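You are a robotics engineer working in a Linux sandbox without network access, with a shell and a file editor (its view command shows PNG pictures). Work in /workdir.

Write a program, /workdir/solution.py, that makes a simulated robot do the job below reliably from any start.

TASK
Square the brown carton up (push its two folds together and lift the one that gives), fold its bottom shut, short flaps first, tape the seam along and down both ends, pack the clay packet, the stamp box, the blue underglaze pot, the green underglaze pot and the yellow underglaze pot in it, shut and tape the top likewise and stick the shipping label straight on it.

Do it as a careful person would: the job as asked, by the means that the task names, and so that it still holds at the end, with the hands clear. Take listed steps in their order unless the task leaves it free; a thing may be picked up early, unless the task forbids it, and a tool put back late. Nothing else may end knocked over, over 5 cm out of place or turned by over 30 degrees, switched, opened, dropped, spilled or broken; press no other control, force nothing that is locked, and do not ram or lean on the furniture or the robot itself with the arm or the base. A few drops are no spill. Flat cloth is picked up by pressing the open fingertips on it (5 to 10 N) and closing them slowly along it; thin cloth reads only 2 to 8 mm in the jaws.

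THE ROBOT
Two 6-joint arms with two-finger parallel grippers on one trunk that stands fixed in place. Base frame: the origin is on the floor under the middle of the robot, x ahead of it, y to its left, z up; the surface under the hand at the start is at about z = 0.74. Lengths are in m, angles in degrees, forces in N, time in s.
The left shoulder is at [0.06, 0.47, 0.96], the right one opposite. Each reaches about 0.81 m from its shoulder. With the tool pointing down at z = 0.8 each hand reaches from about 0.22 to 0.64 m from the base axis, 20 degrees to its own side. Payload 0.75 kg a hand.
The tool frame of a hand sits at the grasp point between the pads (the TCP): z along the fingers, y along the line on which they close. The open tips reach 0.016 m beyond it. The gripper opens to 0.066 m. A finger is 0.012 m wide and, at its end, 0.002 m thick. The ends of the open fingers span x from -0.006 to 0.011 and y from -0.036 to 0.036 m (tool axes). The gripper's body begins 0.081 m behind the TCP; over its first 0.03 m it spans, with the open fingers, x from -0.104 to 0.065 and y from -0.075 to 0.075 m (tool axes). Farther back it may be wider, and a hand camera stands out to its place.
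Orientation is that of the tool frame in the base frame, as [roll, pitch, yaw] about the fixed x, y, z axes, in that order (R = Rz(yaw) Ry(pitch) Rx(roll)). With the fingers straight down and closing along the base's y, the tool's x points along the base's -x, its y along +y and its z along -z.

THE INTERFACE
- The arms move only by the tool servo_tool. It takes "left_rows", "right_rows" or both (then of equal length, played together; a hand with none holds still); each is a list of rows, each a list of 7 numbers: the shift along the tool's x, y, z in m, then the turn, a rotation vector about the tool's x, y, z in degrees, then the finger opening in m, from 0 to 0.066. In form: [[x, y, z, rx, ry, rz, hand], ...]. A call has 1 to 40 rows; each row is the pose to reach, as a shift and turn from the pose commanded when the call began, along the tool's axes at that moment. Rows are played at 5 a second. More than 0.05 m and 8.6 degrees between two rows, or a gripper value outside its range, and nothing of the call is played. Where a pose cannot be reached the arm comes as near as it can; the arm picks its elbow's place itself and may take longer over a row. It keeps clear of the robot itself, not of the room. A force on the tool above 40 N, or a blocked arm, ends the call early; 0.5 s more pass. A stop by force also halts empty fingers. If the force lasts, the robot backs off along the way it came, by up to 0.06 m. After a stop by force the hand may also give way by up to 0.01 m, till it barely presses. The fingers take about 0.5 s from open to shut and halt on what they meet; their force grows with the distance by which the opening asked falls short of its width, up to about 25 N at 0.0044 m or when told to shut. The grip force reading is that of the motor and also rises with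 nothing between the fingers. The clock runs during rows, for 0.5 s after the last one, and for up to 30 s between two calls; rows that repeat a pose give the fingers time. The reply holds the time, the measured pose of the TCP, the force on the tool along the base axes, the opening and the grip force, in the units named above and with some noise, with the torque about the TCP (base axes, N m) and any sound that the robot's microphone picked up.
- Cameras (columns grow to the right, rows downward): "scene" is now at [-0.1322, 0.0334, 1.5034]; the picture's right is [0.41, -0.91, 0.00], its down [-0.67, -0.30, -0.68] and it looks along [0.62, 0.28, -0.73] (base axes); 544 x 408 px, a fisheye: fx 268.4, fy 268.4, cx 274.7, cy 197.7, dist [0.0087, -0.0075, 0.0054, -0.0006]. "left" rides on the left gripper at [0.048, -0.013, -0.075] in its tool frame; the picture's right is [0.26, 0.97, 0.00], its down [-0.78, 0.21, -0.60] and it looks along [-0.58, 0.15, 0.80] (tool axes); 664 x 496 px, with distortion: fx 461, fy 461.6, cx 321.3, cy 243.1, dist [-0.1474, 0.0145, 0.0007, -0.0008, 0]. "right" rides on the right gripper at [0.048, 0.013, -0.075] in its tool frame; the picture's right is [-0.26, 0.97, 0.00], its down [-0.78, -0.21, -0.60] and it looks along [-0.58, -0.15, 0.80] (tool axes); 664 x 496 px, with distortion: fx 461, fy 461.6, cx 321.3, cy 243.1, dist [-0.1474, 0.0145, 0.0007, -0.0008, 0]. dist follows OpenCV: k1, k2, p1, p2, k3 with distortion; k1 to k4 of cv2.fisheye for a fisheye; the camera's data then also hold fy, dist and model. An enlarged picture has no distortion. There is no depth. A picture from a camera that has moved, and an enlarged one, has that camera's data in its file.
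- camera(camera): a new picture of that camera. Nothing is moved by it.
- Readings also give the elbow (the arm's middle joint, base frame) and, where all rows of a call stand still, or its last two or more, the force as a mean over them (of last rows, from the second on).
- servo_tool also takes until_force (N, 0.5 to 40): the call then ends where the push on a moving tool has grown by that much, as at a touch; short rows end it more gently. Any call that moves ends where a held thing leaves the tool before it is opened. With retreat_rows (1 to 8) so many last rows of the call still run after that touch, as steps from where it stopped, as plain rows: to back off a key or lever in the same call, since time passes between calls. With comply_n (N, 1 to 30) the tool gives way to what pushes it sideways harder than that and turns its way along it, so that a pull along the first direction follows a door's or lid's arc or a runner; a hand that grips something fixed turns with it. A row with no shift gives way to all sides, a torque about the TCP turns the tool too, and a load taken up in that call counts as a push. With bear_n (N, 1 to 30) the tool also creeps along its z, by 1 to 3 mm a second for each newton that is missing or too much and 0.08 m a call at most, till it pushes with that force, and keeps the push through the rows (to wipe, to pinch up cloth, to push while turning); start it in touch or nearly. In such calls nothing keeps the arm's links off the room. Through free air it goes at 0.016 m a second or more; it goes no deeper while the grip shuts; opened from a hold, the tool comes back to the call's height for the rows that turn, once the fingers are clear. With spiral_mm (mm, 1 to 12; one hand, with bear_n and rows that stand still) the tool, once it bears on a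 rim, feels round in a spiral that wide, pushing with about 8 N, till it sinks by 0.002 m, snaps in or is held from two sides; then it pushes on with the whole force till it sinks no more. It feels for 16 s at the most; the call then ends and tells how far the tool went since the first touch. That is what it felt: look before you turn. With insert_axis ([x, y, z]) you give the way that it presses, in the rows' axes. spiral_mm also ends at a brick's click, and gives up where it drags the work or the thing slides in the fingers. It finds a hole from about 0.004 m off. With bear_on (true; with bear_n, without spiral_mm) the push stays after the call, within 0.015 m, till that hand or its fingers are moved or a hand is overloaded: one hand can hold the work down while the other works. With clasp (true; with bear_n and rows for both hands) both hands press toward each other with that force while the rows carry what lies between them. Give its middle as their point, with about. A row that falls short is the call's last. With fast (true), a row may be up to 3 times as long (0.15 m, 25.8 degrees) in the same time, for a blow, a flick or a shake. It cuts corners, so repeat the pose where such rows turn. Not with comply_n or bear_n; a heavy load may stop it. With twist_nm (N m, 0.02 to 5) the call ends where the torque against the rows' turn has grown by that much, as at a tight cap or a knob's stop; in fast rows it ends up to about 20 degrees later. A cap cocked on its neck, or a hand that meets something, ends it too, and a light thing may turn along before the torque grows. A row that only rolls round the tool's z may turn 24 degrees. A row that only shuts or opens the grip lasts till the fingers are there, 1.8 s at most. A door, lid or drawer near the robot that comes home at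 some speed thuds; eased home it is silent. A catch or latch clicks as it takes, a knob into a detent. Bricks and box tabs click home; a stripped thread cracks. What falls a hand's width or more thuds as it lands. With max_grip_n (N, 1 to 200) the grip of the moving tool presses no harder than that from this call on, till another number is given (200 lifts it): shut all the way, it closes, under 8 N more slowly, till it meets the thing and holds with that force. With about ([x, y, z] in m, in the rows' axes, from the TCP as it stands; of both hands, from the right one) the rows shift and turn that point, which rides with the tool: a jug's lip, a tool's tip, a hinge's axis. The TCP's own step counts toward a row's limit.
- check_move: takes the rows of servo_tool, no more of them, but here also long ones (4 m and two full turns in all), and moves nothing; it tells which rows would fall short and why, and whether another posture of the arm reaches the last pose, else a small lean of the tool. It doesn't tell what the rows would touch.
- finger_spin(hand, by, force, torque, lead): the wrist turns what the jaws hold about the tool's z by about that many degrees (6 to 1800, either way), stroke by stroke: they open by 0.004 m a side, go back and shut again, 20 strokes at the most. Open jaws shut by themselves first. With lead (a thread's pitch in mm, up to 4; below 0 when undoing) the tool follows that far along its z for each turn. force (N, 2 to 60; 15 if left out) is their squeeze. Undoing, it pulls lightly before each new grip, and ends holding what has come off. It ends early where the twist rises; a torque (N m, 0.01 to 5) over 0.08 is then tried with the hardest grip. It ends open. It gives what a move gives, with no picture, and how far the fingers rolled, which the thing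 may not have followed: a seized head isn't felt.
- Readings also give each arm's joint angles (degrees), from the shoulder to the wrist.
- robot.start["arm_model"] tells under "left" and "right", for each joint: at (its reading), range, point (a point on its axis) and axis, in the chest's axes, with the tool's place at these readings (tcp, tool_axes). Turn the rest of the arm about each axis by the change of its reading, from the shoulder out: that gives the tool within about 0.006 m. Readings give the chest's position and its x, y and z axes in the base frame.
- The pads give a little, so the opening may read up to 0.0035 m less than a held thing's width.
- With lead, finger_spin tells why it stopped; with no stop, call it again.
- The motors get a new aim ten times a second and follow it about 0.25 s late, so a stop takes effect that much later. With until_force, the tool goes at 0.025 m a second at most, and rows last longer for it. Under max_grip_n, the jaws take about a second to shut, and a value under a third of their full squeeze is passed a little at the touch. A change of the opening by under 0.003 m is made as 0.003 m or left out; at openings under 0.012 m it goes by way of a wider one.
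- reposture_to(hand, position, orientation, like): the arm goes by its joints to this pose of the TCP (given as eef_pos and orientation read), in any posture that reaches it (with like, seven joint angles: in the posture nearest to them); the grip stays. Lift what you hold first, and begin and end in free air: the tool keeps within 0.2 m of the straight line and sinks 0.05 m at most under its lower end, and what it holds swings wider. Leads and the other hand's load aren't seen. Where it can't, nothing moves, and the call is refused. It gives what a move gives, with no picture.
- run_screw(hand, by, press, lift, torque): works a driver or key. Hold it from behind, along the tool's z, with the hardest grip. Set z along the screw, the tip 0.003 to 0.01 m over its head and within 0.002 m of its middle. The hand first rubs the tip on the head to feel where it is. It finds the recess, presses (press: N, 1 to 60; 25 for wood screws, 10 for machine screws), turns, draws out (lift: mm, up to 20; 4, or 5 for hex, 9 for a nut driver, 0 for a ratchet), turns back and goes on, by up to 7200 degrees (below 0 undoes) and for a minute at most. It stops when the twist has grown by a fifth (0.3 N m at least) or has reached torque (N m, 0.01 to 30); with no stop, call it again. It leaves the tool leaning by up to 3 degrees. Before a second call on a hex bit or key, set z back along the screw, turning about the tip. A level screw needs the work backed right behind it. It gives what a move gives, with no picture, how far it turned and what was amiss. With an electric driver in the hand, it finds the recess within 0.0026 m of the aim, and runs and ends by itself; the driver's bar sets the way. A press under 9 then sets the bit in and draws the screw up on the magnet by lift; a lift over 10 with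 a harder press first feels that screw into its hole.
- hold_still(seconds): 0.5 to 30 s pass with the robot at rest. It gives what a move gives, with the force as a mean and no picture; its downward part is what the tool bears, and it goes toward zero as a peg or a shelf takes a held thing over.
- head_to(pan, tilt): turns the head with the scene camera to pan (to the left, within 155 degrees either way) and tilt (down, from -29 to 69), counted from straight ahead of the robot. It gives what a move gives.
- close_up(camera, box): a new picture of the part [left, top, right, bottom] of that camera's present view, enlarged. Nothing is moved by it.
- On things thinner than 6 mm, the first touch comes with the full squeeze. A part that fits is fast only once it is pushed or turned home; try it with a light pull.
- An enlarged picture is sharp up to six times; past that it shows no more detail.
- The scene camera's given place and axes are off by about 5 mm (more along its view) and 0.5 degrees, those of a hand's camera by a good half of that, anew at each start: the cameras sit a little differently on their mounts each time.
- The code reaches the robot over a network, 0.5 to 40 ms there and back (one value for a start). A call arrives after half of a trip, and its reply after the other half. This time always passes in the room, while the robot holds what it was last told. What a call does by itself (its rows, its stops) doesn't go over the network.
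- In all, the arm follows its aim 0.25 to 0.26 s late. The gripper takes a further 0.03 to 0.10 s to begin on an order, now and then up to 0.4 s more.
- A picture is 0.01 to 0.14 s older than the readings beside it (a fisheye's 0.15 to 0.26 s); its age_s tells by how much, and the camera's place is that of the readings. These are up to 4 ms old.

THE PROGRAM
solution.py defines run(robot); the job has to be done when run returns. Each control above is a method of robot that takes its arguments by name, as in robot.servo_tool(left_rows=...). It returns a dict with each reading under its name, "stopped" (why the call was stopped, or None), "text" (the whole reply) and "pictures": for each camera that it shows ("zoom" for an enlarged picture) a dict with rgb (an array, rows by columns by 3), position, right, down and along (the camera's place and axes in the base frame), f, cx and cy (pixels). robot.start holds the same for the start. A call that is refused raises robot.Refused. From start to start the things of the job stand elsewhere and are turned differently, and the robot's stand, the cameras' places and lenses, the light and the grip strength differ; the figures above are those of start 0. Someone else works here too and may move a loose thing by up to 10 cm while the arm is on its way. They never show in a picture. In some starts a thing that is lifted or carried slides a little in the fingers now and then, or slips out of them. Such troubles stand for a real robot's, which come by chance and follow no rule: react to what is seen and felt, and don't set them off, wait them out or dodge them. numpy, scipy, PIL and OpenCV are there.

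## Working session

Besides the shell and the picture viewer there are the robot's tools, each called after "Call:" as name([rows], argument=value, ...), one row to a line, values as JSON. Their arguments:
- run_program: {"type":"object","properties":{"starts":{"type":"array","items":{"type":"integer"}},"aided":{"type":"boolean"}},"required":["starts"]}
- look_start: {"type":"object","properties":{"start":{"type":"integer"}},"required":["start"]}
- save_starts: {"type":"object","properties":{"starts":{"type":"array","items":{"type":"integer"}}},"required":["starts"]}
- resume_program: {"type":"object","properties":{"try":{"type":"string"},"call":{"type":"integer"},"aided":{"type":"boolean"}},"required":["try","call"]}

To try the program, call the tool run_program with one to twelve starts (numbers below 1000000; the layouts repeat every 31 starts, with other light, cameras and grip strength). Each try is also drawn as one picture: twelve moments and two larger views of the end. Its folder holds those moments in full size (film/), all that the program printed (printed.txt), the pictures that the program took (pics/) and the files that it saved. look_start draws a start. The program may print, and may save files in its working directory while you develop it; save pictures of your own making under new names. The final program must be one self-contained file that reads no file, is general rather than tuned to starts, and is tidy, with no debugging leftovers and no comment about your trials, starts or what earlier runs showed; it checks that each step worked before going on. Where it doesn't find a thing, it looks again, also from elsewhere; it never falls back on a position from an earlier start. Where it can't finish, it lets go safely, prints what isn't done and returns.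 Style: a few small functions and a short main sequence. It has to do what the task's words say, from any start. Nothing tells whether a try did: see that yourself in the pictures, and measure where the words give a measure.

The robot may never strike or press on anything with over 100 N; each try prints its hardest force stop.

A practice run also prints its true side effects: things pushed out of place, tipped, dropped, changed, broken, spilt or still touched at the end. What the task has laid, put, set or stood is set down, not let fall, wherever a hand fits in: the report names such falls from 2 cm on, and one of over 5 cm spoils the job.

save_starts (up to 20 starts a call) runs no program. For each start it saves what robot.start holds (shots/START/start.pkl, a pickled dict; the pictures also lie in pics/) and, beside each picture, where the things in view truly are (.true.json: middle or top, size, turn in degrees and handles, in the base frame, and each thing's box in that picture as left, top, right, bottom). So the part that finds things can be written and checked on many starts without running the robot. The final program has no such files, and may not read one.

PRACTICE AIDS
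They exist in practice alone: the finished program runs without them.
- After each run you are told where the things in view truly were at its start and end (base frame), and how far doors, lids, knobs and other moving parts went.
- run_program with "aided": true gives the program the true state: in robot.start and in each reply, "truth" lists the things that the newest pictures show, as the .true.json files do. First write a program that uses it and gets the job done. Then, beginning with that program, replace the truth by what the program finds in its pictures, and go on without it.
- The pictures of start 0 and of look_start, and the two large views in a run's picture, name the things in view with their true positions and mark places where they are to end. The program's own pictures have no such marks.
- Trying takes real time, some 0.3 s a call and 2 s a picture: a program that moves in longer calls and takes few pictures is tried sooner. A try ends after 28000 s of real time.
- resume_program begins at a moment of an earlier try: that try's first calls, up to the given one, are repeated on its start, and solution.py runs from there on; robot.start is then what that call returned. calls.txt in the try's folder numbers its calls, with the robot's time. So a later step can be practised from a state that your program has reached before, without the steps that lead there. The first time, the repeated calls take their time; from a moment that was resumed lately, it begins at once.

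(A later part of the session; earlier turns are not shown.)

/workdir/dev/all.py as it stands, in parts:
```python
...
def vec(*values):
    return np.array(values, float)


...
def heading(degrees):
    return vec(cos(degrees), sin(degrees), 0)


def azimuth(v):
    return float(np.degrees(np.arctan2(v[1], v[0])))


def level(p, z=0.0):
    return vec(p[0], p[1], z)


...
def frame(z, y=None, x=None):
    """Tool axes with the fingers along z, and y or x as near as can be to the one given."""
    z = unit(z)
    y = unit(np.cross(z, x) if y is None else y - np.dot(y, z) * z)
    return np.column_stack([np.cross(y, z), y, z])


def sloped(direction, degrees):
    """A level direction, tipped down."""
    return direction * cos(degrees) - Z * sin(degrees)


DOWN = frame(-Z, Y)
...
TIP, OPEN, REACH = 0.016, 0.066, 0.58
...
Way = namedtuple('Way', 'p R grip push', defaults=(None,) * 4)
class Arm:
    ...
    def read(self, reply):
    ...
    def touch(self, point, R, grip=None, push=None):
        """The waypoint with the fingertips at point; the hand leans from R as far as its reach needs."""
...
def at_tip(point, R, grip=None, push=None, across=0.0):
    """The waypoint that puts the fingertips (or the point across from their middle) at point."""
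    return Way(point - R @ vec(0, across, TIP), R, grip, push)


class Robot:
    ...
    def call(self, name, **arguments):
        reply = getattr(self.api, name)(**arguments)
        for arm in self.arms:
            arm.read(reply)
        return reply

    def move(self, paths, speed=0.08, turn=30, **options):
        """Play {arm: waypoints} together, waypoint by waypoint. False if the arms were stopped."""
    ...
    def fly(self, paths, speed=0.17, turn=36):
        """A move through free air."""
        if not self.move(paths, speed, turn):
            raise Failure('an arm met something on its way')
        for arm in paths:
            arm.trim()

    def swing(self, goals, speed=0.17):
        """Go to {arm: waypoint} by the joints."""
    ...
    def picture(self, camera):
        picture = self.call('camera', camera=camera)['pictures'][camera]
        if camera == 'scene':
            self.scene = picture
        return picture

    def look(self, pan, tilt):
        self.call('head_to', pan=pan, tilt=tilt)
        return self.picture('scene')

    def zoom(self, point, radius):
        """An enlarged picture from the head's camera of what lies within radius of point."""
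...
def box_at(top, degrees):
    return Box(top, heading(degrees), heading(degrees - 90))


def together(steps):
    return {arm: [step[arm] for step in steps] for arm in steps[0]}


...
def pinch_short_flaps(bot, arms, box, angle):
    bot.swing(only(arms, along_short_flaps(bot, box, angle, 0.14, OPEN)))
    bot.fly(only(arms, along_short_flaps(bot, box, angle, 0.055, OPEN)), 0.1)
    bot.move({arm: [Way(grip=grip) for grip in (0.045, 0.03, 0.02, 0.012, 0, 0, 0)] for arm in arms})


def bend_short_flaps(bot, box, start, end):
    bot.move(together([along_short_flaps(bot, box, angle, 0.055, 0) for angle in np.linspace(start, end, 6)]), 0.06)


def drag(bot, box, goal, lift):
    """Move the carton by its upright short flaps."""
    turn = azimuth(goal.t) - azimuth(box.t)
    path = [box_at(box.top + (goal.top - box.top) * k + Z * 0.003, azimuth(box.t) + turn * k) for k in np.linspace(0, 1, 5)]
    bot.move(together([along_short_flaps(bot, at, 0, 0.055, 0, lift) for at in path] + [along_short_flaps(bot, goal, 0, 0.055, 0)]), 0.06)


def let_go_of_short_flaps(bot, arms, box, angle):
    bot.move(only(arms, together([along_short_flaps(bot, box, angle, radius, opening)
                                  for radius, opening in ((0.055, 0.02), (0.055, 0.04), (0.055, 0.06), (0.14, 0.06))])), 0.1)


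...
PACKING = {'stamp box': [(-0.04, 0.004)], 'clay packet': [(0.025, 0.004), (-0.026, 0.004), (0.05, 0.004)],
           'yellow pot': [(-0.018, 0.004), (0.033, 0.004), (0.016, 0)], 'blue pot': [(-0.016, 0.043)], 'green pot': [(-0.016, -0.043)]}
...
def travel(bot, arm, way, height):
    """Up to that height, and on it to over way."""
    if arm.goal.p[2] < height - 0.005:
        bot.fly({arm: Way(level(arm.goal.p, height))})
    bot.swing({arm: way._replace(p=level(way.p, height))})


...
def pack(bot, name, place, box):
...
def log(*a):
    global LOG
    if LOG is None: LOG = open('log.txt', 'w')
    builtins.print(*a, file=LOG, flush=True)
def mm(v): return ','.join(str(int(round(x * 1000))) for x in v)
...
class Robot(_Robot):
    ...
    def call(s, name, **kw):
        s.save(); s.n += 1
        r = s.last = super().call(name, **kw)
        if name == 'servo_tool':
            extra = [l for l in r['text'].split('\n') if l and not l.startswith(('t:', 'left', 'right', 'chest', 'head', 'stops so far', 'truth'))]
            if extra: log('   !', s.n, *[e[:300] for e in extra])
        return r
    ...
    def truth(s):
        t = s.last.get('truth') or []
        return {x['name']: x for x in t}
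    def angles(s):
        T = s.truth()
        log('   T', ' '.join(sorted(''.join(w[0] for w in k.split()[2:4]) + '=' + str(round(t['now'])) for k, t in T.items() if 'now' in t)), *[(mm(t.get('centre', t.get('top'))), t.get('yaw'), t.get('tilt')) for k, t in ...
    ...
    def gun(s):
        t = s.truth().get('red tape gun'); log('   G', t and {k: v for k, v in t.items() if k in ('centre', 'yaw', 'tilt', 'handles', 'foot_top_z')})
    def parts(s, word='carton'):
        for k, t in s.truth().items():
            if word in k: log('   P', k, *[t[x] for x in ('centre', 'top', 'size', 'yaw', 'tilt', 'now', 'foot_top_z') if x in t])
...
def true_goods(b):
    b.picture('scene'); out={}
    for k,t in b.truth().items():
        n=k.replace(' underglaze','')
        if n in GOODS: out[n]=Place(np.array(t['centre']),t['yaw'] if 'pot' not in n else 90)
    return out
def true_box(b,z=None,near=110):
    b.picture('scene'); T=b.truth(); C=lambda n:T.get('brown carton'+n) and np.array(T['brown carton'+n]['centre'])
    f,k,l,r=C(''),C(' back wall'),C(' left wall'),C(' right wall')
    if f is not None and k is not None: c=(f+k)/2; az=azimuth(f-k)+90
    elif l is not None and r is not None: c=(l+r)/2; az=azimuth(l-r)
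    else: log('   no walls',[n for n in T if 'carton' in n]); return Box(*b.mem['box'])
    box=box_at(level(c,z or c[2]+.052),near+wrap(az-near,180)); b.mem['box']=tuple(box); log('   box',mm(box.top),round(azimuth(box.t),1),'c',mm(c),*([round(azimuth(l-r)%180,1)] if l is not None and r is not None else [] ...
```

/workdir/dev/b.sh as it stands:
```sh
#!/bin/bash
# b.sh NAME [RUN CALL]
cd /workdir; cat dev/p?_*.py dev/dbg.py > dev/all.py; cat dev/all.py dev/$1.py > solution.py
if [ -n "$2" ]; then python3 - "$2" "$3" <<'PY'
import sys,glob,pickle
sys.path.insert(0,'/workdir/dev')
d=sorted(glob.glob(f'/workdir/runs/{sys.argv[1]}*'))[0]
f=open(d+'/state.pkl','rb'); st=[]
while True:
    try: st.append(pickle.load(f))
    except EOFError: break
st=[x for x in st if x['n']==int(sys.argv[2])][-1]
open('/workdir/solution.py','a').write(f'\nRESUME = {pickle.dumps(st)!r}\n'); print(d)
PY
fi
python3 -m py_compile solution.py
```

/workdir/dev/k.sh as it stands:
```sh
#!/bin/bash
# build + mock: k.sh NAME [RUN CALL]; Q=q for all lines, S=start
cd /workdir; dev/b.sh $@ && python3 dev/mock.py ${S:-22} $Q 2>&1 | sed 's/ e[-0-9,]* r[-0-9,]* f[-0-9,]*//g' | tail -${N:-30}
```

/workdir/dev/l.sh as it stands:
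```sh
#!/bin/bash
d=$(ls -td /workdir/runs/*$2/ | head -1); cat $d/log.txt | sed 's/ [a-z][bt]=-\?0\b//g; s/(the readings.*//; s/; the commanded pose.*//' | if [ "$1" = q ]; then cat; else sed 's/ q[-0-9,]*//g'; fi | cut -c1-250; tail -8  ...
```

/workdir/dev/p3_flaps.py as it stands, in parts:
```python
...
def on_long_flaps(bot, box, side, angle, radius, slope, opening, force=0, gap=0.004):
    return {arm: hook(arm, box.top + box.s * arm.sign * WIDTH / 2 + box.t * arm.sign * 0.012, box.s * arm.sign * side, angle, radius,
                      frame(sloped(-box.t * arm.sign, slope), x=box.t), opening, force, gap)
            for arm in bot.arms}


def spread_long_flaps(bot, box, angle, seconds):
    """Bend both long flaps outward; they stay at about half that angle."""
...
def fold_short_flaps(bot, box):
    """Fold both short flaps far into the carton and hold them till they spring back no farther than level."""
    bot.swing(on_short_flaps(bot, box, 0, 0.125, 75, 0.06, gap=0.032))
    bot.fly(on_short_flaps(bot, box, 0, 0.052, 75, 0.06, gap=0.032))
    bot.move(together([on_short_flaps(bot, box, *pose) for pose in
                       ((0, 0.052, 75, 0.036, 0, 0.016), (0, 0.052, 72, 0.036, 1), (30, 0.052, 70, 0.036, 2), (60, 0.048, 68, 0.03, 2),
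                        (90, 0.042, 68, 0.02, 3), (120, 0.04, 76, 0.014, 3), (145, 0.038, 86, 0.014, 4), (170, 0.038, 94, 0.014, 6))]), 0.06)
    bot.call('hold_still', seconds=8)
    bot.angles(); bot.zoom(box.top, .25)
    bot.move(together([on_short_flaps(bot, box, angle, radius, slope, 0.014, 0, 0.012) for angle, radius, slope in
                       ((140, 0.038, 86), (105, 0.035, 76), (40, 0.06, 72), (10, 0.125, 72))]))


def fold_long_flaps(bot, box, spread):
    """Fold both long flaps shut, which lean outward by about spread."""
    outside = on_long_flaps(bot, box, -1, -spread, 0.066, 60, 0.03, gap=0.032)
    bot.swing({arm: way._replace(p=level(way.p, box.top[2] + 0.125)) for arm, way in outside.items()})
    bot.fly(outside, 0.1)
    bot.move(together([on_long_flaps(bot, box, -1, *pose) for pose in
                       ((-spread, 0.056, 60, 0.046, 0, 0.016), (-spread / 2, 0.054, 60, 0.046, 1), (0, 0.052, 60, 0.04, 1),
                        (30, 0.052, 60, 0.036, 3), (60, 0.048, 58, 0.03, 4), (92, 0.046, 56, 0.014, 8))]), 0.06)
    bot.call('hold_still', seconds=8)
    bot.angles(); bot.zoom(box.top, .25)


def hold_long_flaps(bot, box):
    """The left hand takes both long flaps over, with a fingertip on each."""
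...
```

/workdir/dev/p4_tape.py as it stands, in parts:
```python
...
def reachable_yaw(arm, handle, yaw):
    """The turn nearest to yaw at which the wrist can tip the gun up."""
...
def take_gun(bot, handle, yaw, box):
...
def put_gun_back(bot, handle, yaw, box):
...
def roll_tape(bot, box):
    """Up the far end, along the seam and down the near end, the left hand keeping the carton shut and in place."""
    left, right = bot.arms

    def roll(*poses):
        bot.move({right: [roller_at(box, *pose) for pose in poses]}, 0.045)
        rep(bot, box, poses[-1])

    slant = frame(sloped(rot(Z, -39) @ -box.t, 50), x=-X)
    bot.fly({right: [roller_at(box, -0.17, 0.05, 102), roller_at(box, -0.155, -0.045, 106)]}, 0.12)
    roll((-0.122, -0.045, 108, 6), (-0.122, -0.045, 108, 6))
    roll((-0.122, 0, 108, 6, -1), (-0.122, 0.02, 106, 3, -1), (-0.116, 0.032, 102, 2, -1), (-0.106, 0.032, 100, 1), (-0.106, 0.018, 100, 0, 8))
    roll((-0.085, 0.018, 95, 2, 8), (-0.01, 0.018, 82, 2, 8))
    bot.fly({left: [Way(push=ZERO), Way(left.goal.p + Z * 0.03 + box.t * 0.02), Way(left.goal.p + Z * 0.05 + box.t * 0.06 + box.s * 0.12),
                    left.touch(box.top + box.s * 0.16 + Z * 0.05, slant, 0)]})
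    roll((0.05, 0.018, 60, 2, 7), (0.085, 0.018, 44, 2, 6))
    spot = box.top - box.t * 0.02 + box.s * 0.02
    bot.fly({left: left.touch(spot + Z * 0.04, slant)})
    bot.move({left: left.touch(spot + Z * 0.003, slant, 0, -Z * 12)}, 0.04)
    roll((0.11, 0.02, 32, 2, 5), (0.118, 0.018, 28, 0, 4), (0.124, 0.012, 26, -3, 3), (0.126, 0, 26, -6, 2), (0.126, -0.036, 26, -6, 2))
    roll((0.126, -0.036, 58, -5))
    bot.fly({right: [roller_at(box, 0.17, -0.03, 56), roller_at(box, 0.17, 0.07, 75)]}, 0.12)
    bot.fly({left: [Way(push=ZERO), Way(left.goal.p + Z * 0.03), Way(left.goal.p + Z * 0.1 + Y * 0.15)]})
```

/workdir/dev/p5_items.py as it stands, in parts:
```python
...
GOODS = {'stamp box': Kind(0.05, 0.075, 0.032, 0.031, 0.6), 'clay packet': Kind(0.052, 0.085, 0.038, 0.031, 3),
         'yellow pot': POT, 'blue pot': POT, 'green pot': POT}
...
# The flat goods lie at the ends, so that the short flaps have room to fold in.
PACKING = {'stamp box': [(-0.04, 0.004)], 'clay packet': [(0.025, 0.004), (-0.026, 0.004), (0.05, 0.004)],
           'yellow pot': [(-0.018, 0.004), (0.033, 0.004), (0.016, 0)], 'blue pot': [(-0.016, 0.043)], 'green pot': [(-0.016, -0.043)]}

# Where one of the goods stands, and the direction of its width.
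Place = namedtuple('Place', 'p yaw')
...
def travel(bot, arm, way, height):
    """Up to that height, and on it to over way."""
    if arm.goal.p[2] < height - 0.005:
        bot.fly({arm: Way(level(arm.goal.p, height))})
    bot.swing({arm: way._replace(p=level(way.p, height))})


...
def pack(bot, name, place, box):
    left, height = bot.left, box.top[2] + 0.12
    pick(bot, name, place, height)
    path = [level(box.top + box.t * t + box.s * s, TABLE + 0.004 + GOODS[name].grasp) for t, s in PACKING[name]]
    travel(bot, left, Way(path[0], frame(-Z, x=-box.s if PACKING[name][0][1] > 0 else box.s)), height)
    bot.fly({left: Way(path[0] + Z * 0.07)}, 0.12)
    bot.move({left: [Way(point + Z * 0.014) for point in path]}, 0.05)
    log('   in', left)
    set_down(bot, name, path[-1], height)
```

Call:
resume_program(try="054_start22", call=184, aided=true)

```text
start 22: the program ran to its end; ended at 578 s after 106 calls; force stops 0; side effects: none; picture: runs/057_start22/film.png
truly, at the start (base frame, m): brown carton middle [0.429, -0.042, 0.742], turned -90.0 degrees; clay packet middle [0.393, 0.279, 0.759], turned 7.0 degrees; brown carton inside top [0.38, -0.042, 0.818], turned -90.0 degrees; stamp box middle [0.492, 0.137, 0.756], turned -51.0 degrees; blue underglaze pot middle [0.34, 0.128, 0.763], turned -78.0 degrees; green underglaze pot middle [0.501, 0.263, 0.763], turned 10.0 degrees; yellow underglaze pot middle [0.318, 0.215, 0.763], turned 116.0 degrees; shipping label middle [0.613, 0.182, 0.815], turned -79.0 degrees; brown carton left bottom flap middle [0.339, -0.007, 0.748], turned to 0.0 degrees (shut 90.0, open 0.0); brown carton front bottom flap middle [0.335, -0.042, 0.742], turned to 0.0 degrees (shut 90.0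, open 0.0); label feeder middle [0.639, 0.186, 0.777], turned -79.0 degrees; brown carton left wall middle [0.429, -0.007, 0.748], turned to 2.0 degrees (shut 90.0, open 0.0); brown carton back bottom flap middle [0.335, -0.192, 0.751], turned to 0.0 degrees (shut 90.0, open 0.0); brown carton left top flap middle [0.519, -0.007, 0.748], turned to 0.0 degrees (shut 90.0, open 0.0); brown carton back wall middle [0.429, -0.192, 0.751], turned to 178.0 degrees (shut 90.0, open 0.0); middle mould piece middle [0.5, 0.579, 0.779], turned -85.0 degrees
truly, at the end (base frame, m): brown carton middle [0.372, -0.121, 0.797], turned -21.0 degrees; clay packet middle [0.309, -0.145, 0.767], turned 159.0 degrees; stamp box middle [0.409, -0.18, 0.764], turned -22.0 degrees; blue underglaze pot middle [0.422, -0.164, 0.8], turned 55.0 degrees; green underglaze pot middle [0.352, -0.226, 0.768], turned -105.0 degrees; yellow underglaze pot middle [0.361, -0.141, 0.767], turned -178.0 degrees; shipping label middle [0.613, 0.182, 0.815], turned -79.0 degrees; brown carton right top flap middle [0.419, -0.221, 0.865], turned to 67.5 degrees (shut 90.0, open 0.0); brown carton front top flap middle [0.385, -0.089, 0.873], turned to -57.7 degrees (shut 90.0, open 0.0); brown carton left top flap middle [0.28, -0.164, 0.852], turned to 88.5 degrees (shut 90.0, open 0.0); brown carton left wall middle [0.243, -0.153, 0.799], turned to 87.6 degrees (shut 90.0, open 0.0); brown carton right wall middle [0.452, -0.234, 0.799], turned to 87.6 degrees (shut 90.0, open 0.0); brown carton left bottom flap middle [0.279, -0.166, 0.747], turned to 89.7 degrees (shut 90.0, open 0.0); brown carton front bottom flap middle [0.358, -0.157, 0.742], turned to 89.6 degrees (shut 90.0, open 0.0);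 brown carton right bottom flap middle [0.415, -0.222, 0.747], turned to 89.7 degrees (shut 90.0, open 0.0); brown carton back top flap middle [0.311, -0.297, 0.873], turned to -64.6 degrees (shut 90.0, open 0.0)
truly, parts that move: brown carton left bottom flap turns from 90 (shut) to 0 (open) degrees: 0 at the start, 0 to 95.1 on the way, 89.7 at the end; brown carton front bottom flap turns from 90 (shut) to 0 (open) degrees: 0 at the start, 0 to 90.4 on the way, 89.6 at the end; brown carton left wall turns from 90 (shut) to 0 (open) degrees: 2 at the start, 2 to 87.6 on the way, 87.6 at the end; brown carton back bottom flap turns from 90 (shut) to 0 (open) degrees: 0 at the start, 0 to 88.7 on the way, 88.7 at the end; brown carton left top flap turns from 90 (shut) to 0 (open) degrees: 0 at the start, -84.9 to 147 on the way, 88.5 at the end; brown carton back wall turns from 90 (shut) to 0 (open) degrees: 178 at the start, 92.4 to 178 on the way, 92.4 at the end; brown carton right top flap turns from 90 (shut) to 0 (open) degrees: -0 at the start, -85.5 to 113.5 on the way, 67.5 at the end; brown carton right wall turns from 90 (shut) to 0 (open) degrees: 87.4 at the start, 87.4 to 87.6 on the way, 87.6 at the end
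```

```bash
cd /workdir; dev/l.sh; python3 dev/m.py - 3 400
```

```text
   box 374,-53,851 80.7 c 374,-53,799 78.1
   T bt=-112 bw=93 ft=-32 lb=95 lt=4 lw=87 rw=87 ('462,-84,797', -106.0, 84)
   box 402,-76,851 88.1 c 402,-76,799 85.9
   T bt=-65 bw=93 fb=90 ft=-16 lb=94 lt=-1 lw=87 rw=87 ('479,-79,797', -94.0, 89)
   box 369,60,851 89.6 c 369,60,800
   T bt=-65 bw=92 fb=90 ft=-15 lt=-48 rb=91 rt=-60 rw=88 ('446,60,800', -93.0, 90) ('369,64,750', -93.0, None)
   grip stamp box 0.0498
   in L p390,13,818 e17,-7,29 r-3,-4,0 f4,-1,18 w50 |
   down L p398,11,813 e25,-9,40 r-4,-5,-1 f5,-1,24 w50 |
   grip clay packet 0.0526
   in L p384,95,813 e10,-16,24 r-3,-4,-4 f7,-10,11 w52 |
   down L p386,91,811 e13,-19,38 r-4,-4,-3 f-3,-1,30 w52 |
   grip yellow pot 0.0391
   in L p386,74,812 e16,-2,16 r-2,-3,0 f2,5,11 w39 |
   down L p394,73,806 e25,-3,26 r-3,-4,1 f8,-1,18 w39 |
   grip blue pot 0.0391
   in L p410,33,825 e-2,-11,29 r-2,-2,-1 f-8,3,25 w40 |
   down L p412,27,819 e0,-17,39 r-3,-3,-1 f-12,8,28 w42 |
   grip green pot 0.039
   in L p326,43,798 e0,-2,1 r0,0,0 f0,-2,2 w39 |
   down L p327,42,786 e1,-3,5 r-1,0,0 f-1,1,8 w39 |
   box 357,57,851 94.9 c 357,57,800
   T bt=-65 bw=93 fb=90 ft=-22 lt=-48 rb=90 rt=-59 rw=87 ('433,64,797', -88.0, 88) ('354,61,751', -88.0, None)
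{'clay packet': '52,33,768', 'stamp box': '-53,32,764', 'blue pot': '-60,52,800', 'green pot': '-15,-34,769', 'yellow pot': '4,53,767'}
   T bt=-65 bw=92 ft=-22 lb=90 lw=88 rb=90 rt=-1 rw=88 ('454,-6,798', -45.0, 88)
   box 402,-62,851 137.4 c 402,-62,800 135.2
   T bt=-65 bw=92 ft=-22 lb=90 lt=-14 lw=88 rt=-16 rw=88 ('454,-6,797', -45.0, 88) ('399,-61,750', -45.0, None)
   T bw=92 ft=-22 lb=90 lt=147 lw=88 rb=90 rt=114 rw=88 ('460,-6,798', -45.0, 88) ('405,-61,750', -45.0, None)
   box 405,-61,851 136.3 c 405,-61,799 133.9
   T bt=-65 bw=92 ft=-21 lb=90 lt=89 lw=88 rb=90 rt=68 rw=88 ('458,-5,797', -46.0, 89) ('402,-59,750', -46.0, None)
   T bb=89 fb=90 ft=-97 lb=90 lt=88 lw=88 rb=90 rt=67 rw=88 ('372,-120,797', -21.0, 89) ('344,-193,749', -21.0, None)
   T bb=89 fb=90 ft=-97 lb=90 lt=88 lw=88 rb=90 rt=67 rw=88 ('372,-120,797', -21.0, 89) ('344,-193,749', -21.0, None)
   T bt=-65 fb=90 ft=-58 lb=90 lt=88 lw=88 rb=90 rt=68 rw=88 ('372,-121,797', -21.0, 89) ('344,-193,749', -21.0, None)
/workdir/runs/057_start22 6
```

View /workdir/tmp/m.png

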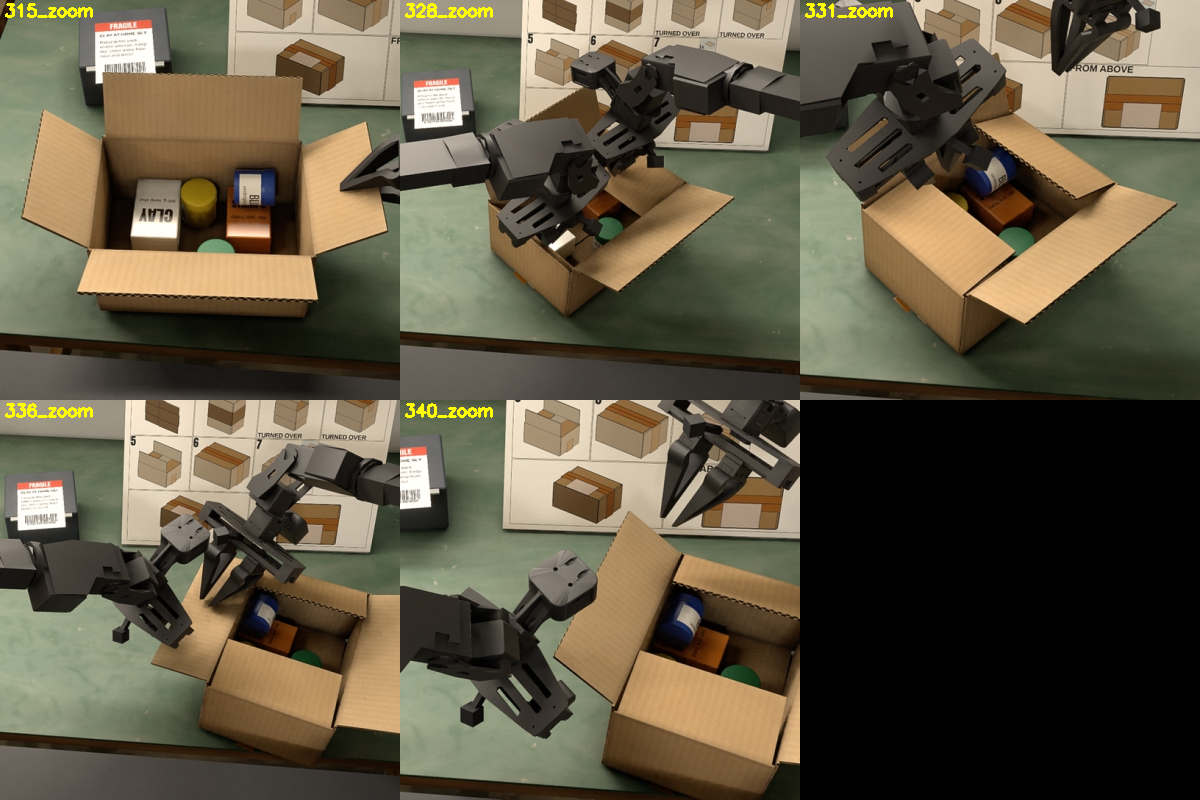

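```bash
cd /workdir
python3 - <<'E'
s=open('dev/p3_flaps.py').read()
a=s.index('def fold_long_flaps'); b=s.index("    bot.call('hold_still', seconds=8)",a)
s=s[:a]+'''def fold_long_flaps(bot, box):
    """Get under both long flaps from outside and fold them shut."""
    outside = on_long_flaps(bot, box, -1, -80, 0.104, 60, 0, gap=0)
    bot.swing({arm: way._replace(p=level(way.p, box.top[2] + 0.125)) for arm, way in outside.items()})
    bot.fly(outside, 0.1)
    bot.move(together([on_long_flaps(bot, box, -1, angle, radius, slope, 0, force) for angle, radius, slope, force in
                       ((-75, 0.06, 60, 0), (-35, 0.056, 60, 0), (0, 0.054, 60, 1), (30, 0.052, 60, 3), (60, 0.05, 58, 4), (92, 0.05, 56, 8))]), 0.06)
'''+s[b:]
open('dev/p3_flaps.py','w').write(s)
E
cat > dev/e13.py <<'E'
def main(b):
    L,R=b.arms; b.look(5,50); b.quiet=True
    b.fly({a:Way(a.goal.p+Z*.08) for a in b.arms})
    box=true_box(b,.851,90)
    P=box_at(vec(.36,.06,.851),90)
    pinch_short_flaps(b,b.arms,box,0); drag(b,box,P,.5); bend_short_flaps(b,P,0,85); b.call('hold_still',seconds=5); bend_short_flaps(b,P,85,50)
    let_go_of_short_flaps(b,b.arms,P,50); box=true_box(b,.851,90); spread_long_flaps(b,box,104,5); box=true_box(b,.851,90); b.angles()
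    travel(b,L,Way(vec(.25,.25,0),DOWN),1.1); pinch_short_flaps(b,[R],box,50)
    box=true_box(b,.851,90); b.angles(); G=true_goods(b)
    for name in PACKING:
        pack(b,name,G[name],box)
    travel(b,L,Way(vec(.3,.4,0),DOWN),1.0); P=box; box=true_box(b,.851,90); b.angles(); b.zoom(box.top,.2)
    log({k:mm([(v.p-box.top)@box.t,(v.p-box.top)@box.s,v.p[2]]) for k,v in true_goods(b).items()})
    pinch_short_flaps(b,[L],P,50); bend_short_flaps(b,P,50,0); W=box_at(vec(.4,-.06,.851),138); drag(b,P,W,2); b.angles(); let_go_of_short_flaps(b,b.arms,W,0)
    box=true_box(b,.851,138); b.angles(); fold_short_flaps(b,box); box=true_box(b,.851,138); b.angles(); b.zoom(box.top,.2)
    fold_long_flaps(b,box); hold_long_flaps(b,box); b.angles(); b.zoom(box.top,.2)
E
BOX='.375,-.053,.851,78;.375,-.053,.851,78;.36,.06,.851,90;.36,.06,.851,90;.36,.06,.851,90;.36,.06,.851,90;.36,.06,.851,90;.4,-.06,.851,138' Q=q dev/k.sh e13 054 184
```

```text
/workdir/runs/054_start22
   ! no IK 204 left 2 509,80,1070 d 0.605
   ! no IK 205 left 0 501,82,1075 d 0.603
```

Call:
resume_program(try="054_start22", call=184, aided=true)

```text
start 22: the program ran to its end; ended at 583 s after 110 calls; force stops 1, the hardest at 42 N; side effects: carton left is still touched; picture: runs/058_start22/film.png
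truly, at the start (base frame, m): brown carton middle [0.429, -0.042, 0.742], turned -90.0 degrees; clay packet middle [0.393, 0.279, 0.759], turned 7.0 degrees; brown carton inside top [0.38, -0.042, 0.818], turned -90.0 degrees; stamp box middle [0.492, 0.137, 0.756], turned -51.0 degrees; blue underglaze pot middle [0.34, 0.128, 0.763], turned -78.0 degrees; green underglaze pot middle [0.501, 0.263, 0.763], turned 10.0 degrees; yellow underglaze pot middle [0.318, 0.215, 0.763], turned 116.0 degrees; shipping label middle [0.613, 0.182, 0.815], turned -79.0 degrees; brown carton left bottom flap middle [0.339, -0.007, 0.748], turned to 0.0 degrees (shut 90.0, open 0.0); brown carton front bottom flap middle [0.335, -0.042, 0.742], turned to 0.0 degrees (shut 90.0, open 0.0); label feeder middle [0.639, 0.186, 0.777], turned -79.0 degrees; brown carton left wall middle [0.429, -0.007, 0.748], turned to 2.0 degrees (shut 90.0, open 0.0); brown carton back bottom flap middle [0.335, -0.192, 0.751], turned to 0.0 degrees (shut 90.0, open 0.0); brown carton left top flap middle [0.519, -0.007, 0.748], turned to 0.0 degrees (shut 90.0, open 0.0); brown carton back wall middle [0.429, -0.192, 0.751], turned to 178.0 degrees (shut 90.0, open 0.0); middle mould piece middle [0.5, 0.579, 0.779], turned -85.0 degrees
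truly, at the end (base frame, m): brown carton middle [0.491, 0.008, 0.798], turned -39.0 degrees; clay packet middle [0.44, -0.045, 0.763], turned 143.0 degrees; brown carton inside top [0.442, -0.051, 0.748], turned -39.0 degrees; stamp box middle [0.512, -0.102, 0.764], turned -39.0 degrees; blue underglaze pot middle [0.509, -0.037, 0.787], turned -54.0 degrees; green underglaze pot middle [0.447, -0.124, 0.767], turned -127.0 degrees; yellow underglaze pot middle [0.445, -0.043, 0.805], turned 172.0 degrees; shipping label middle [0.613, 0.182, 0.815], turned -79.0 degrees; brown carton left top flap middle [0.386, -0.005, 0.847], turned to 94.5 degrees (shut 90.0, open 0.0); brown carton left wall middle [0.356, 0.019, 0.798], turned to 89.1 degrees (shut 90.0, open 0.0); brown carton left bottom flap middle [0.386, -0.004, 0.746], turned to 89.8 degrees (shut 90.0, open 0.0); brown carton back top flap middle [0.389, -0.118, 0.89], turned to -11.5 degrees (shut 90.0, open 0.0); brown carton back wall middle [0.395, -0.112, 0.797], turned to 90.9 degrees (shut 90.0, open 0.0); brown carton front top flap middle [0.494, 0.012, 0.892], turned to -8.3 degrees (shut 90.0, open 0.0); brown carton right top flap middle [0.501, -0.101, 0.862], turned to 70.5 degrees (shut 90.0, open 0.0); brown carton back bottom flap middle [0.419, -0.082, 0.742], turned to 89.7 degrees (shut 90.0, open 0.0)
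truly, parts that move: brown carton left bottom flap turns from 90 (shut) to 0 (open) degrees: 0 at the start, 0 to 95.1 on the way, 89.8 at the end; brown carton front bottom flap turns from 90 (shut) to 0 (open) degrees: 0 at the start, 0 to 90.3 on the way, 89.6 at the end; brown carton left wall turns from 90 (shut) to 0 (open) degrees: 2 at the start, 2 to 89.2 on the way, 89.1 at the end; brown carton back bottom flap turns from 90 (shut) to 0 (open) degrees: 0 at the start, 0 to 89.7 on the way, 89.7 at the end; brown carton left top flap turns from 90 (shut) to 0 (open) degrees: 0 at the start, -86 to 156.5 on the way, 94.5 at the end; brown carton back wall turns from 90 (shut) to 0 (open) degrees: 178 at the start, 90.8 to 178 on the way, 90.9 at the end; brown carton right top flap turns from 90 (shut) to 0 (open) degrees: -0 at the start, -85.6 to 118.8 on the way, 70.5 at the end; brown carton right wall turns from 90 (shut) to 0 (open) degrees: 87.4 at the start, 87.4 to 89.2 on the way, 89.1 at the end
```

```bash
cd /workdir; dev/l.sh; python3 dev/m.py - 3 400
```

```text
   box 374,-53,851 80.7 c 374,-53,799 78.1
   box 363,63,851 90.7 c 363,63,799 88.7
   T bt=-91 bw=93 ft=-119 lb=91 lt=-49 lw=87 rt=-49 rw=87 ('440,53,799', -94.0, 91)
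   box 358,56,851 91.1 c 358,56,798 88.7
   T bt=-52 bw=93 fb=90 ft=-69 lt=-49 lw=87 rt=-49 rw=87 ('435,58,797', -91.0, 89)
   ! no IK 204 left 2 512,85,1070 d 0.604
   box 355,57,851 91.5 c 355,57,798
   T bt=-52 bw=93 fb=90 ft=-69 lt=-49 rb=91 rt=-50 rw=87 ('432,59,797', -91.0, 89) ('354,61,749', -91.0, None)
   grip stamp box 0.0496
   in L p360,16,789 e0,-1,0 r0,0,0 f1,-1,1 w50 |
   down L p363,12,785 e3,-5,12 r-1,-1,0 f-5,9,12 w50 |
   grip clay packet 0.0526
   in L p353,91,796 e-5,-16,7 r-2,0,-1 f3,-13,-1 w53 |
   down L p352,88,785 e-6,-20,12 r-3,-1,-1 f-3,-10,6 w53 |
   grip yellow pot 0.0391
   in L p365,70,817 e10,-3,21 r-2,-2,0 f-7,9,21 w39 |
   down L p367,68,807 e12,-5,27 r-2,-2,0 f-2,4,26 w40 |
   grip blue pot 0.0391
   in L p404,40,817 e6,-2,21 r-1,-1,1 f-4,4,20 w39 |
   down L p407,37,806 e9,-5,26 r-2,-2,0 f-1,2,22 w40 |
   grip green pot 0.0393
   in L p314,31,817 e2,-9,21 r-2,-1,-1 f-4,2,21 w40 |
   down L p310,25,805 e-2,-14,25 r-2,-1,-1 f-6,6,26 w41 |
   box 356,62,851 90.4 c 356,62,798
   T bt=-52 bw=92 fb=90 ft=-69 lb=90 lt=-49 rb=90 rt=-51 rw=88 ('433,63,798', -92.0, 90) ('356,66,748', -92.0, None)
{'clay packet': '4,4,763', 'stamp box': '-84,4,764', 'blue pot': '-44,52,790', 'yellow pot': '1,8,805'}
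   T bb=90 bt=-52 bw=93 ft=-69 lb=90 lw=87 rb=90 rt=-1 rw=87 ('454,-7,798', -47.0, 90)
   box 400,-62,851 135.0 c 400,-62,798 132.7
   T bt=-52 bw=93 ft=-69 lb=90 lt=-14 lw=87 rb=90 rt=-16 rw=87 ('455,-7,797', -47.0, 90) ('398,-59,748', -47.0, None)
   T bw=92 fb=90 ft=-69 lb=90 lt=156 lw=88 rb=90 rt=119 rw=88 ('459,-8,797', -48.0, 90) ('402,-60,748', -48.0, None)
   box 404,-62,851 134.7 c 404,-62,798 132.5
   T bt=-52 bw=92 ft=-69 lb=90 lt=95 lw=88 rt=71 rw=88 ('459,-8,797', -48.0, 90) ('402,-60,748', -48.0, None)
   ! 288 stopped in row 17 (right hand): the force on the tool passed its limit at 42 N 
288 L p477,26,930 e0,0,0 r0,0,0 f0,1,1 w0 | R p400,-134,914 e0,0,0 r0,0,0 f4,2,2 w0 |
   T bb=90 bt=3 bw=91 fb=90 ft=10 lt=94 lw=89 rt=71 rw=89 ('491,9,798', -40.0, 90)
   T bt=2 bw=91 fb=90 ft=-8 lb=90 lt=94 lw=89 rb=90 rt=71 rw=89 ('491,9,797', -40.0, 90)
   T bt=-12 bw=91 fb=90 ft=-8 lb=90 lt=94 lw=89 rb=90 rt=70 rw=89 ('491,8,798', -39.0, 90)
/workdir/runs/058_start22 6
```

View /workdir/tmp/m.png

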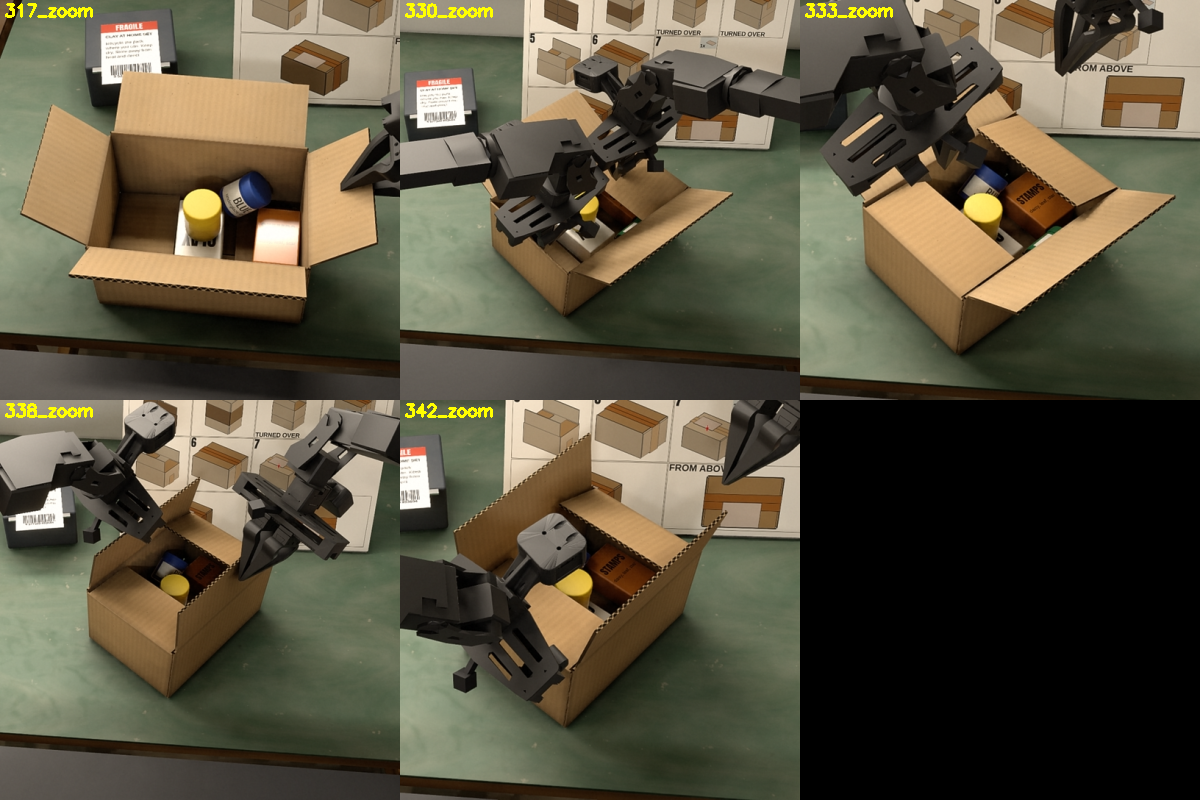

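```bash
cd /workdir
grep -n camera runs/058_start22/calls.txt | cut -d: -f2 | tr '\n' ';'
python3 - <<'E'
s=open('dev/p5_items.py').read()
a=s.index('PACKING = '); b=s.index('# Where one of the goods')
s=s[:a]+'''PACKING = {'stamp box': [(-0.042, 0.004)], 'clay packet': [(0.028, 0.004), (-0.028, 0.004), (0.05, 0.004)],
           'yellow pot': [(-0.018, 0.004), (0.034, 0.004), (-0.016, 0.004), (-0.016, 0.047)],
           'blue pot': [(-0.004, -0.025), (-0.016, -0.047)], 'green pot': [(0.02, 0.001)]}

'''+s[b:]
s=s.replace("TABLE + 0.004 + GOODS[name].grasp) for","TABLE + 0.01 + GOODS[name].grasp) for").replace("Way(point + Z * 0.014) for","Way(point + Z * 0.02) for")
s=s.replace('''        bot.fly({arm: Way(level(arm.goal.p, height))})''','''        bot.fly({arm: arm.touch(level(arm.goal.p, height) + arm.goal.R @ Z * TIP, arm.goal.R)})''')
open('dev/p5_items.py','w').write(s)
s=open('dev/e13.py').read()
a=s.index("    b.fly({a:Way"); b=s.index("    box=true_box(b,.851,90); b.angles(); G=")
open('dev/e14.py','w').write(s[:a]+s[b:])
E
```

```text
2 1.4 s camera;42 68.5 s camera;54 91.2 s camera;55 91.2 s camera;60 102.9 s camera;67 123.5 s camera;78 146.7 s camera;88 170.1 s camera;107 226.0 s camera;110 227.1 s camera;112 233.2 s camera;164 318.7 s camera;166 318.8 s camera;184 344.9 s camera;186 346.1 s camera;188 347.3 s camera;197 374.5 s camera;203 389.8 s camera;209 402.5 s camera;210 402.6 s camera;268 524.1 s camera;270 524.1 s camera;277 540.5 s camera;284 558.8 s camera;
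```

```bash
cd /workdir; BOX='.356,.06,.851,91;.356,.06,.851,91;.36,.06,.851,90;.36,.06,.851,90;.4,-.06,.851,138' Q=q dev/k.sh e14 058 208
```

```text
/workdir/runs/058_start22
```

Call:
resume_program(try="058_start22", call=208, aided=true)

```text
start 22: the program ran to its end; ended at 583 s after 88 calls; force stops 0; side effects: carton back top is still touched; carton front top is still touched; picture: runs/059_start22/film.png
truly, at the start (base frame, m): brown carton middle [0.429, -0.042, 0.742], turned -90.0 degrees; clay packet middle [0.393, 0.279, 0.759], turned 7.0 degrees; brown carton inside top [0.38, -0.042, 0.818], turned -90.0 degrees; stamp box middle [0.492, 0.137, 0.756], turned -51.0 degrees; blue underglaze pot middle [0.34, 0.128, 0.763], turned -78.0 degrees; green underglaze pot middle [0.501, 0.263, 0.763], turned 10.0 degrees; yellow underglaze pot middle [0.318, 0.215, 0.763], turned 116.0 degrees; shipping label middle [0.613, 0.182, 0.815], turned -79.0 degrees; brown carton left bottom flap middle [0.339, -0.007, 0.748], turned to 0.0 degrees (shut 90.0, open 0.0); brown carton front bottom flap middle [0.335, -0.042, 0.742], turned to 0.0 degrees (shut 90.0, open 0.0); label feeder middle [0.639, 0.186, 0.777], turned -79.0 degrees; brown carton left wall middle [0.429, -0.007, 0.748], turned to 2.0 degrees (shut 90.0, open 0.0); brown carton back bottom flap middle [0.335, -0.192, 0.751], turned to 0.0 degrees (shut 90.0, open 0.0); brown carton left top flap middle [0.519, -0.007, 0.748], turned to 0.0 degrees (shut 90.0, open 0.0); brown carton back wall middle [0.429, -0.192, 0.751], turned to 178.0 degrees (shut 90.0, open 0.0); middle mould piece middle [0.5, 0.579, 0.779], turned -85.0 degrees
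truly, at the end (base frame, m): brown carton middle [0.465, -0.002, 0.797], turned -50.0 degrees; clay packet middle [0.362, 0.01, 0.766], turned 124.0 degrees; stamp box middle [0.463, -0.106, 0.763], turned -50.0 degrees; green underglaze pot middle [0.397, -0.041, 0.766], turned 49.0 degrees; yellow underglaze pot middle [0.457, -0.029, 0.768], turned 157.0 degrees; shipping label middle [0.613, 0.182, 0.815], turned -79.0 degrees; brown carton left top flap middle [0.362, 0.005, 0.849], turned to 90.1 degrees (shut 90.0, open 0.0); brown carton left wall middle [0.336, 0.033, 0.797], turned to 87.5 degrees (shut 90.0, open 0.0); brown carton back top flap middle [0.38, -0.08, 0.853], turned to 90.3 degrees (shut 90.0, open 0.0); brown carton right top flap middle [0.453, -0.111, 0.846], turned to 94.3 degrees (shut 90.0, open 0.0); brown carton front top flap middle [0.436, -0.026, 0.86], turned to 78.7 degrees (shut 90.0, open 0.0); brown carton back wall middle [0.35, -0.105, 0.797], turned to 92.5 degrees (shut 90.0, open 0.0); brown carton right wall middle [0.479, -0.139, 0.797], turned to 87.5 degrees (shut 90.0, open 0.0); brown carton front bottom flap middle [0.435, -0.026, 0.742], turned to 90.0 degrees (shut 90.0, open 0.0); brown carton right bottom flap middle [0.453, -0.111, 0.745], turned to 89.7 degrees (shut 90.0, open 0.0); leaflet middle [0.704, -0.16, 0.873], turned -88.0 degrees
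truly, parts that move: brown carton left bottom flap turns from 90 (shut) to 0 (open) degrees: 0 at the start, 0 to 95.1 on the way, 89.7 at the end; brown carton front bottom flap turns from 90 (shut) to 0 (open) degrees: 0 at the start, 0 to 90.3 on the way, 90 at the end; brown carton left wall turns from 90 (shut) to 0 (open) degrees: 2 at the start, 2 to 87.5 on the way, 87.5 at the end; brown carton back bottom flap turns from 90 (shut) to 0 (open) degrees: 0 at the start, 0 to 90 on the way, 90 at the end; brown carton left top flap turns from 90 (shut) to 0 (open) degrees: 0 at the start, -86 to 146.5 on the way, 90.1 at the end; brown carton back wall turns from 90 (shut) to 0 (open) degrees: 178 at the start, 92.5 to 178 on the way, 92.5 at the end; brown carton right top flap turns from 90 (shut) to 0 (open) degrees: -0 at the start, -85.6 to 156.3 on the way, 94.3 at the end; brown carton right wall turns from 90 (shut) to 0 (open) degrees: 87.4 at the start, 87.4 to 87.5 on the way, 87.5 at the end
```

```bash
cd /workdir; dev/l.sh; python3 dev/m.py - 3 400
```

```text
   box 355,57,851 91.9 c 355,57,798
   T bt=-52 bw=93 fb=90 ft=-69 lt=-49 rb=91 rt=-50 rw=87 ('432,60,797', -91.0, 89) ('354,61,749', -91.0, None)
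   grip stamp box 0.0496
   in L p360,16,802 e0,0,1 r0,0,0 f0,-1,2 w49 |
   down L p362,13,787 e2,-3,8 r-1,-1,0 f-2,3,8 w49 |
   grip clay packet 0.0528
   in L p360,111,795 e3,3,-6 r0,0,0 f4,-5,-6 w52 |
   down L p363,111,785 e5,3,6 r0,-1,0 f-1,2,8 w52 |
   grip yellow pot 0.0393
   in L p407,47,806 e5,4,-2 r0,0,1 f-5,7,0 w39 |
   down L p407,46,786 e5,3,0 r0,0,0 f0,0,2 w39 |
   grip blue pot 0.0391
   in L p312,40,809 e3,1,1 r0,0,1 f0,0,0 w39 |
   down L p311,37,804 e2,-3,18 r-1,0,2 f-9,13,23 w39 |
   grip green pot 0.0391
   in L p355,77,808 e-1,0,0 r0,0,0 f0,-1,1 w39 |
   down L p355,77,785 e0,-1,-1 r0,0,0 f0,-1,1 w39 |
   box 357,58,851 91.5 c 357,58,798
   T bt=-52 bw=93 fb=90 ft=-69 lb=90 lt=-49 rb=90 rt=-51 rw=87 ('434,60,797', -91.0, 90) ('357,61,748', -91.0, None)
{'clay packet': '78,8,767', 'stamp box': '-76,5,764', 'blue pot': '-21,-47,769', 'green pot': '16,0,767', 'yellow pot': '-15,53,768'}
   T bt=-52 bw=93 ft=-69 lb=90 lt=-1 lw=87 rb=90 rt=-1 rw=87 ('455,-8,798', -48.0, 90)
   box 400,-61,851 134.7 c 400,-61,798 132.3
   T bt=-52 bw=93 ft=-69 lb=90 lt=-14 lw=87 rt=-17 rw=87 ('455,-7,797', -48.0, 90) ('398,-59,748', -48.0, None)
   T bw=93 fb=90 lb=90 lt=146 lw=87 rb=90 rt=156 rw=87 ('454,-6,797', -48.0, 90) ('396,-57,748', -48.0, None)
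   box 398,-60,851 133.9 c 398,-60,798 131.7
   T bt=-52 bw=93 ft=-69 lb=90 lt=88 lw=87 rt=94 rw=87 ('454,-6,797', -48.0, 90) ('396,-57,748', -48.0, None)
   T bb=90 bt=90 bw=92 fb=90 ft=90 lt=91 lw=88 rt=94 rw=88 ('464,-3,797', -50.0, 90)
   T bt=90 bw=92 ft=41 lb=90 lt=91 lw=88 rb=90 rt=94 rw=88 ('464,-3,797', -50.0, 90)
   T bt=90 bw=92 ft=79 lb=90 lt=90 lw=88 rb=90 rt=94 rw=88 ('465,-2,797', -50.0, 90)
/workdir/runs/059_start22 6
```

View /workdir/tmp/m.png

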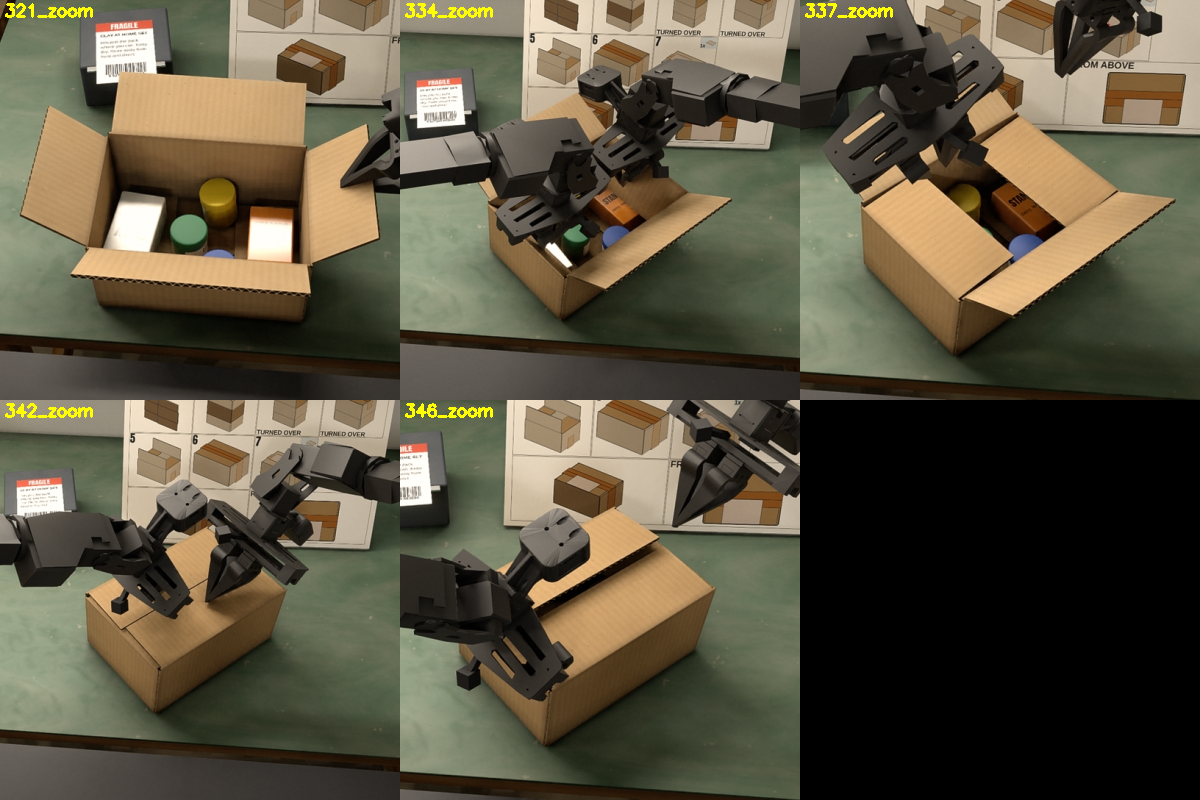

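```bash
cd /workdir
tail -1 runs/059_start22/calls.txt
cat > dev/e11.py <<'E'
def main(b):
    L,R=b.arms; b.look(-12,48); box=box_at(vec(.406,-.052,.854)-heading(42)*.008,132); b.quiet=True
    g=None
    b.picture('scene'); b.gun()
    H=vec(.363,-.481,.769); g=b.truth().get('red tape gun'); H=np.array(g['handles'][0]); yaw=reachable_yaw(R,H,azimuth(np.array(g['centre'])-H)); log(yaw,H)
    yaw=reachable_yaw(R,H,-7)
    take_gun(b,H,yaw,box); b.picture('scene'); roll_tape(b,box); put_gun_back(b,H,yaw,box); b.picture('scene'); b.gun(); b.zoom(box.top,.17); b.angles()
    b.look(10,42); b.parts('label'); b.zoom(vec(.61,.18,.8),.11)
    u=heading(11); c=vec(.613,.182,.815)
    b.swing({L:at_tip(c-u*.13+Z*.03,frame(sloped(u,35),x=Z),.066)}); b.picture('left')
    b.swing({L:at_tip(c-u*.06+Y*.13+Z*.0,frame(sloped(-Y,35),x=Z),.066)}); b.picture('left')
E
sed -i 's/(0.126, 0, 26, -6, 2), (0.126, -0.036, 26, -6, 2))/(0.124, 0, 26, -8, 2), (0.124, -0.04, 26, -8, 2))/; s/roll((0.126, -0.036, 58, -5))/roll((0.124, -0.04, 58, -6))/' dev/p4_tape.py
dev/b.sh e11 059 296
```

```text
296 583.0 s close_up
/workdir/runs/059_start22
```

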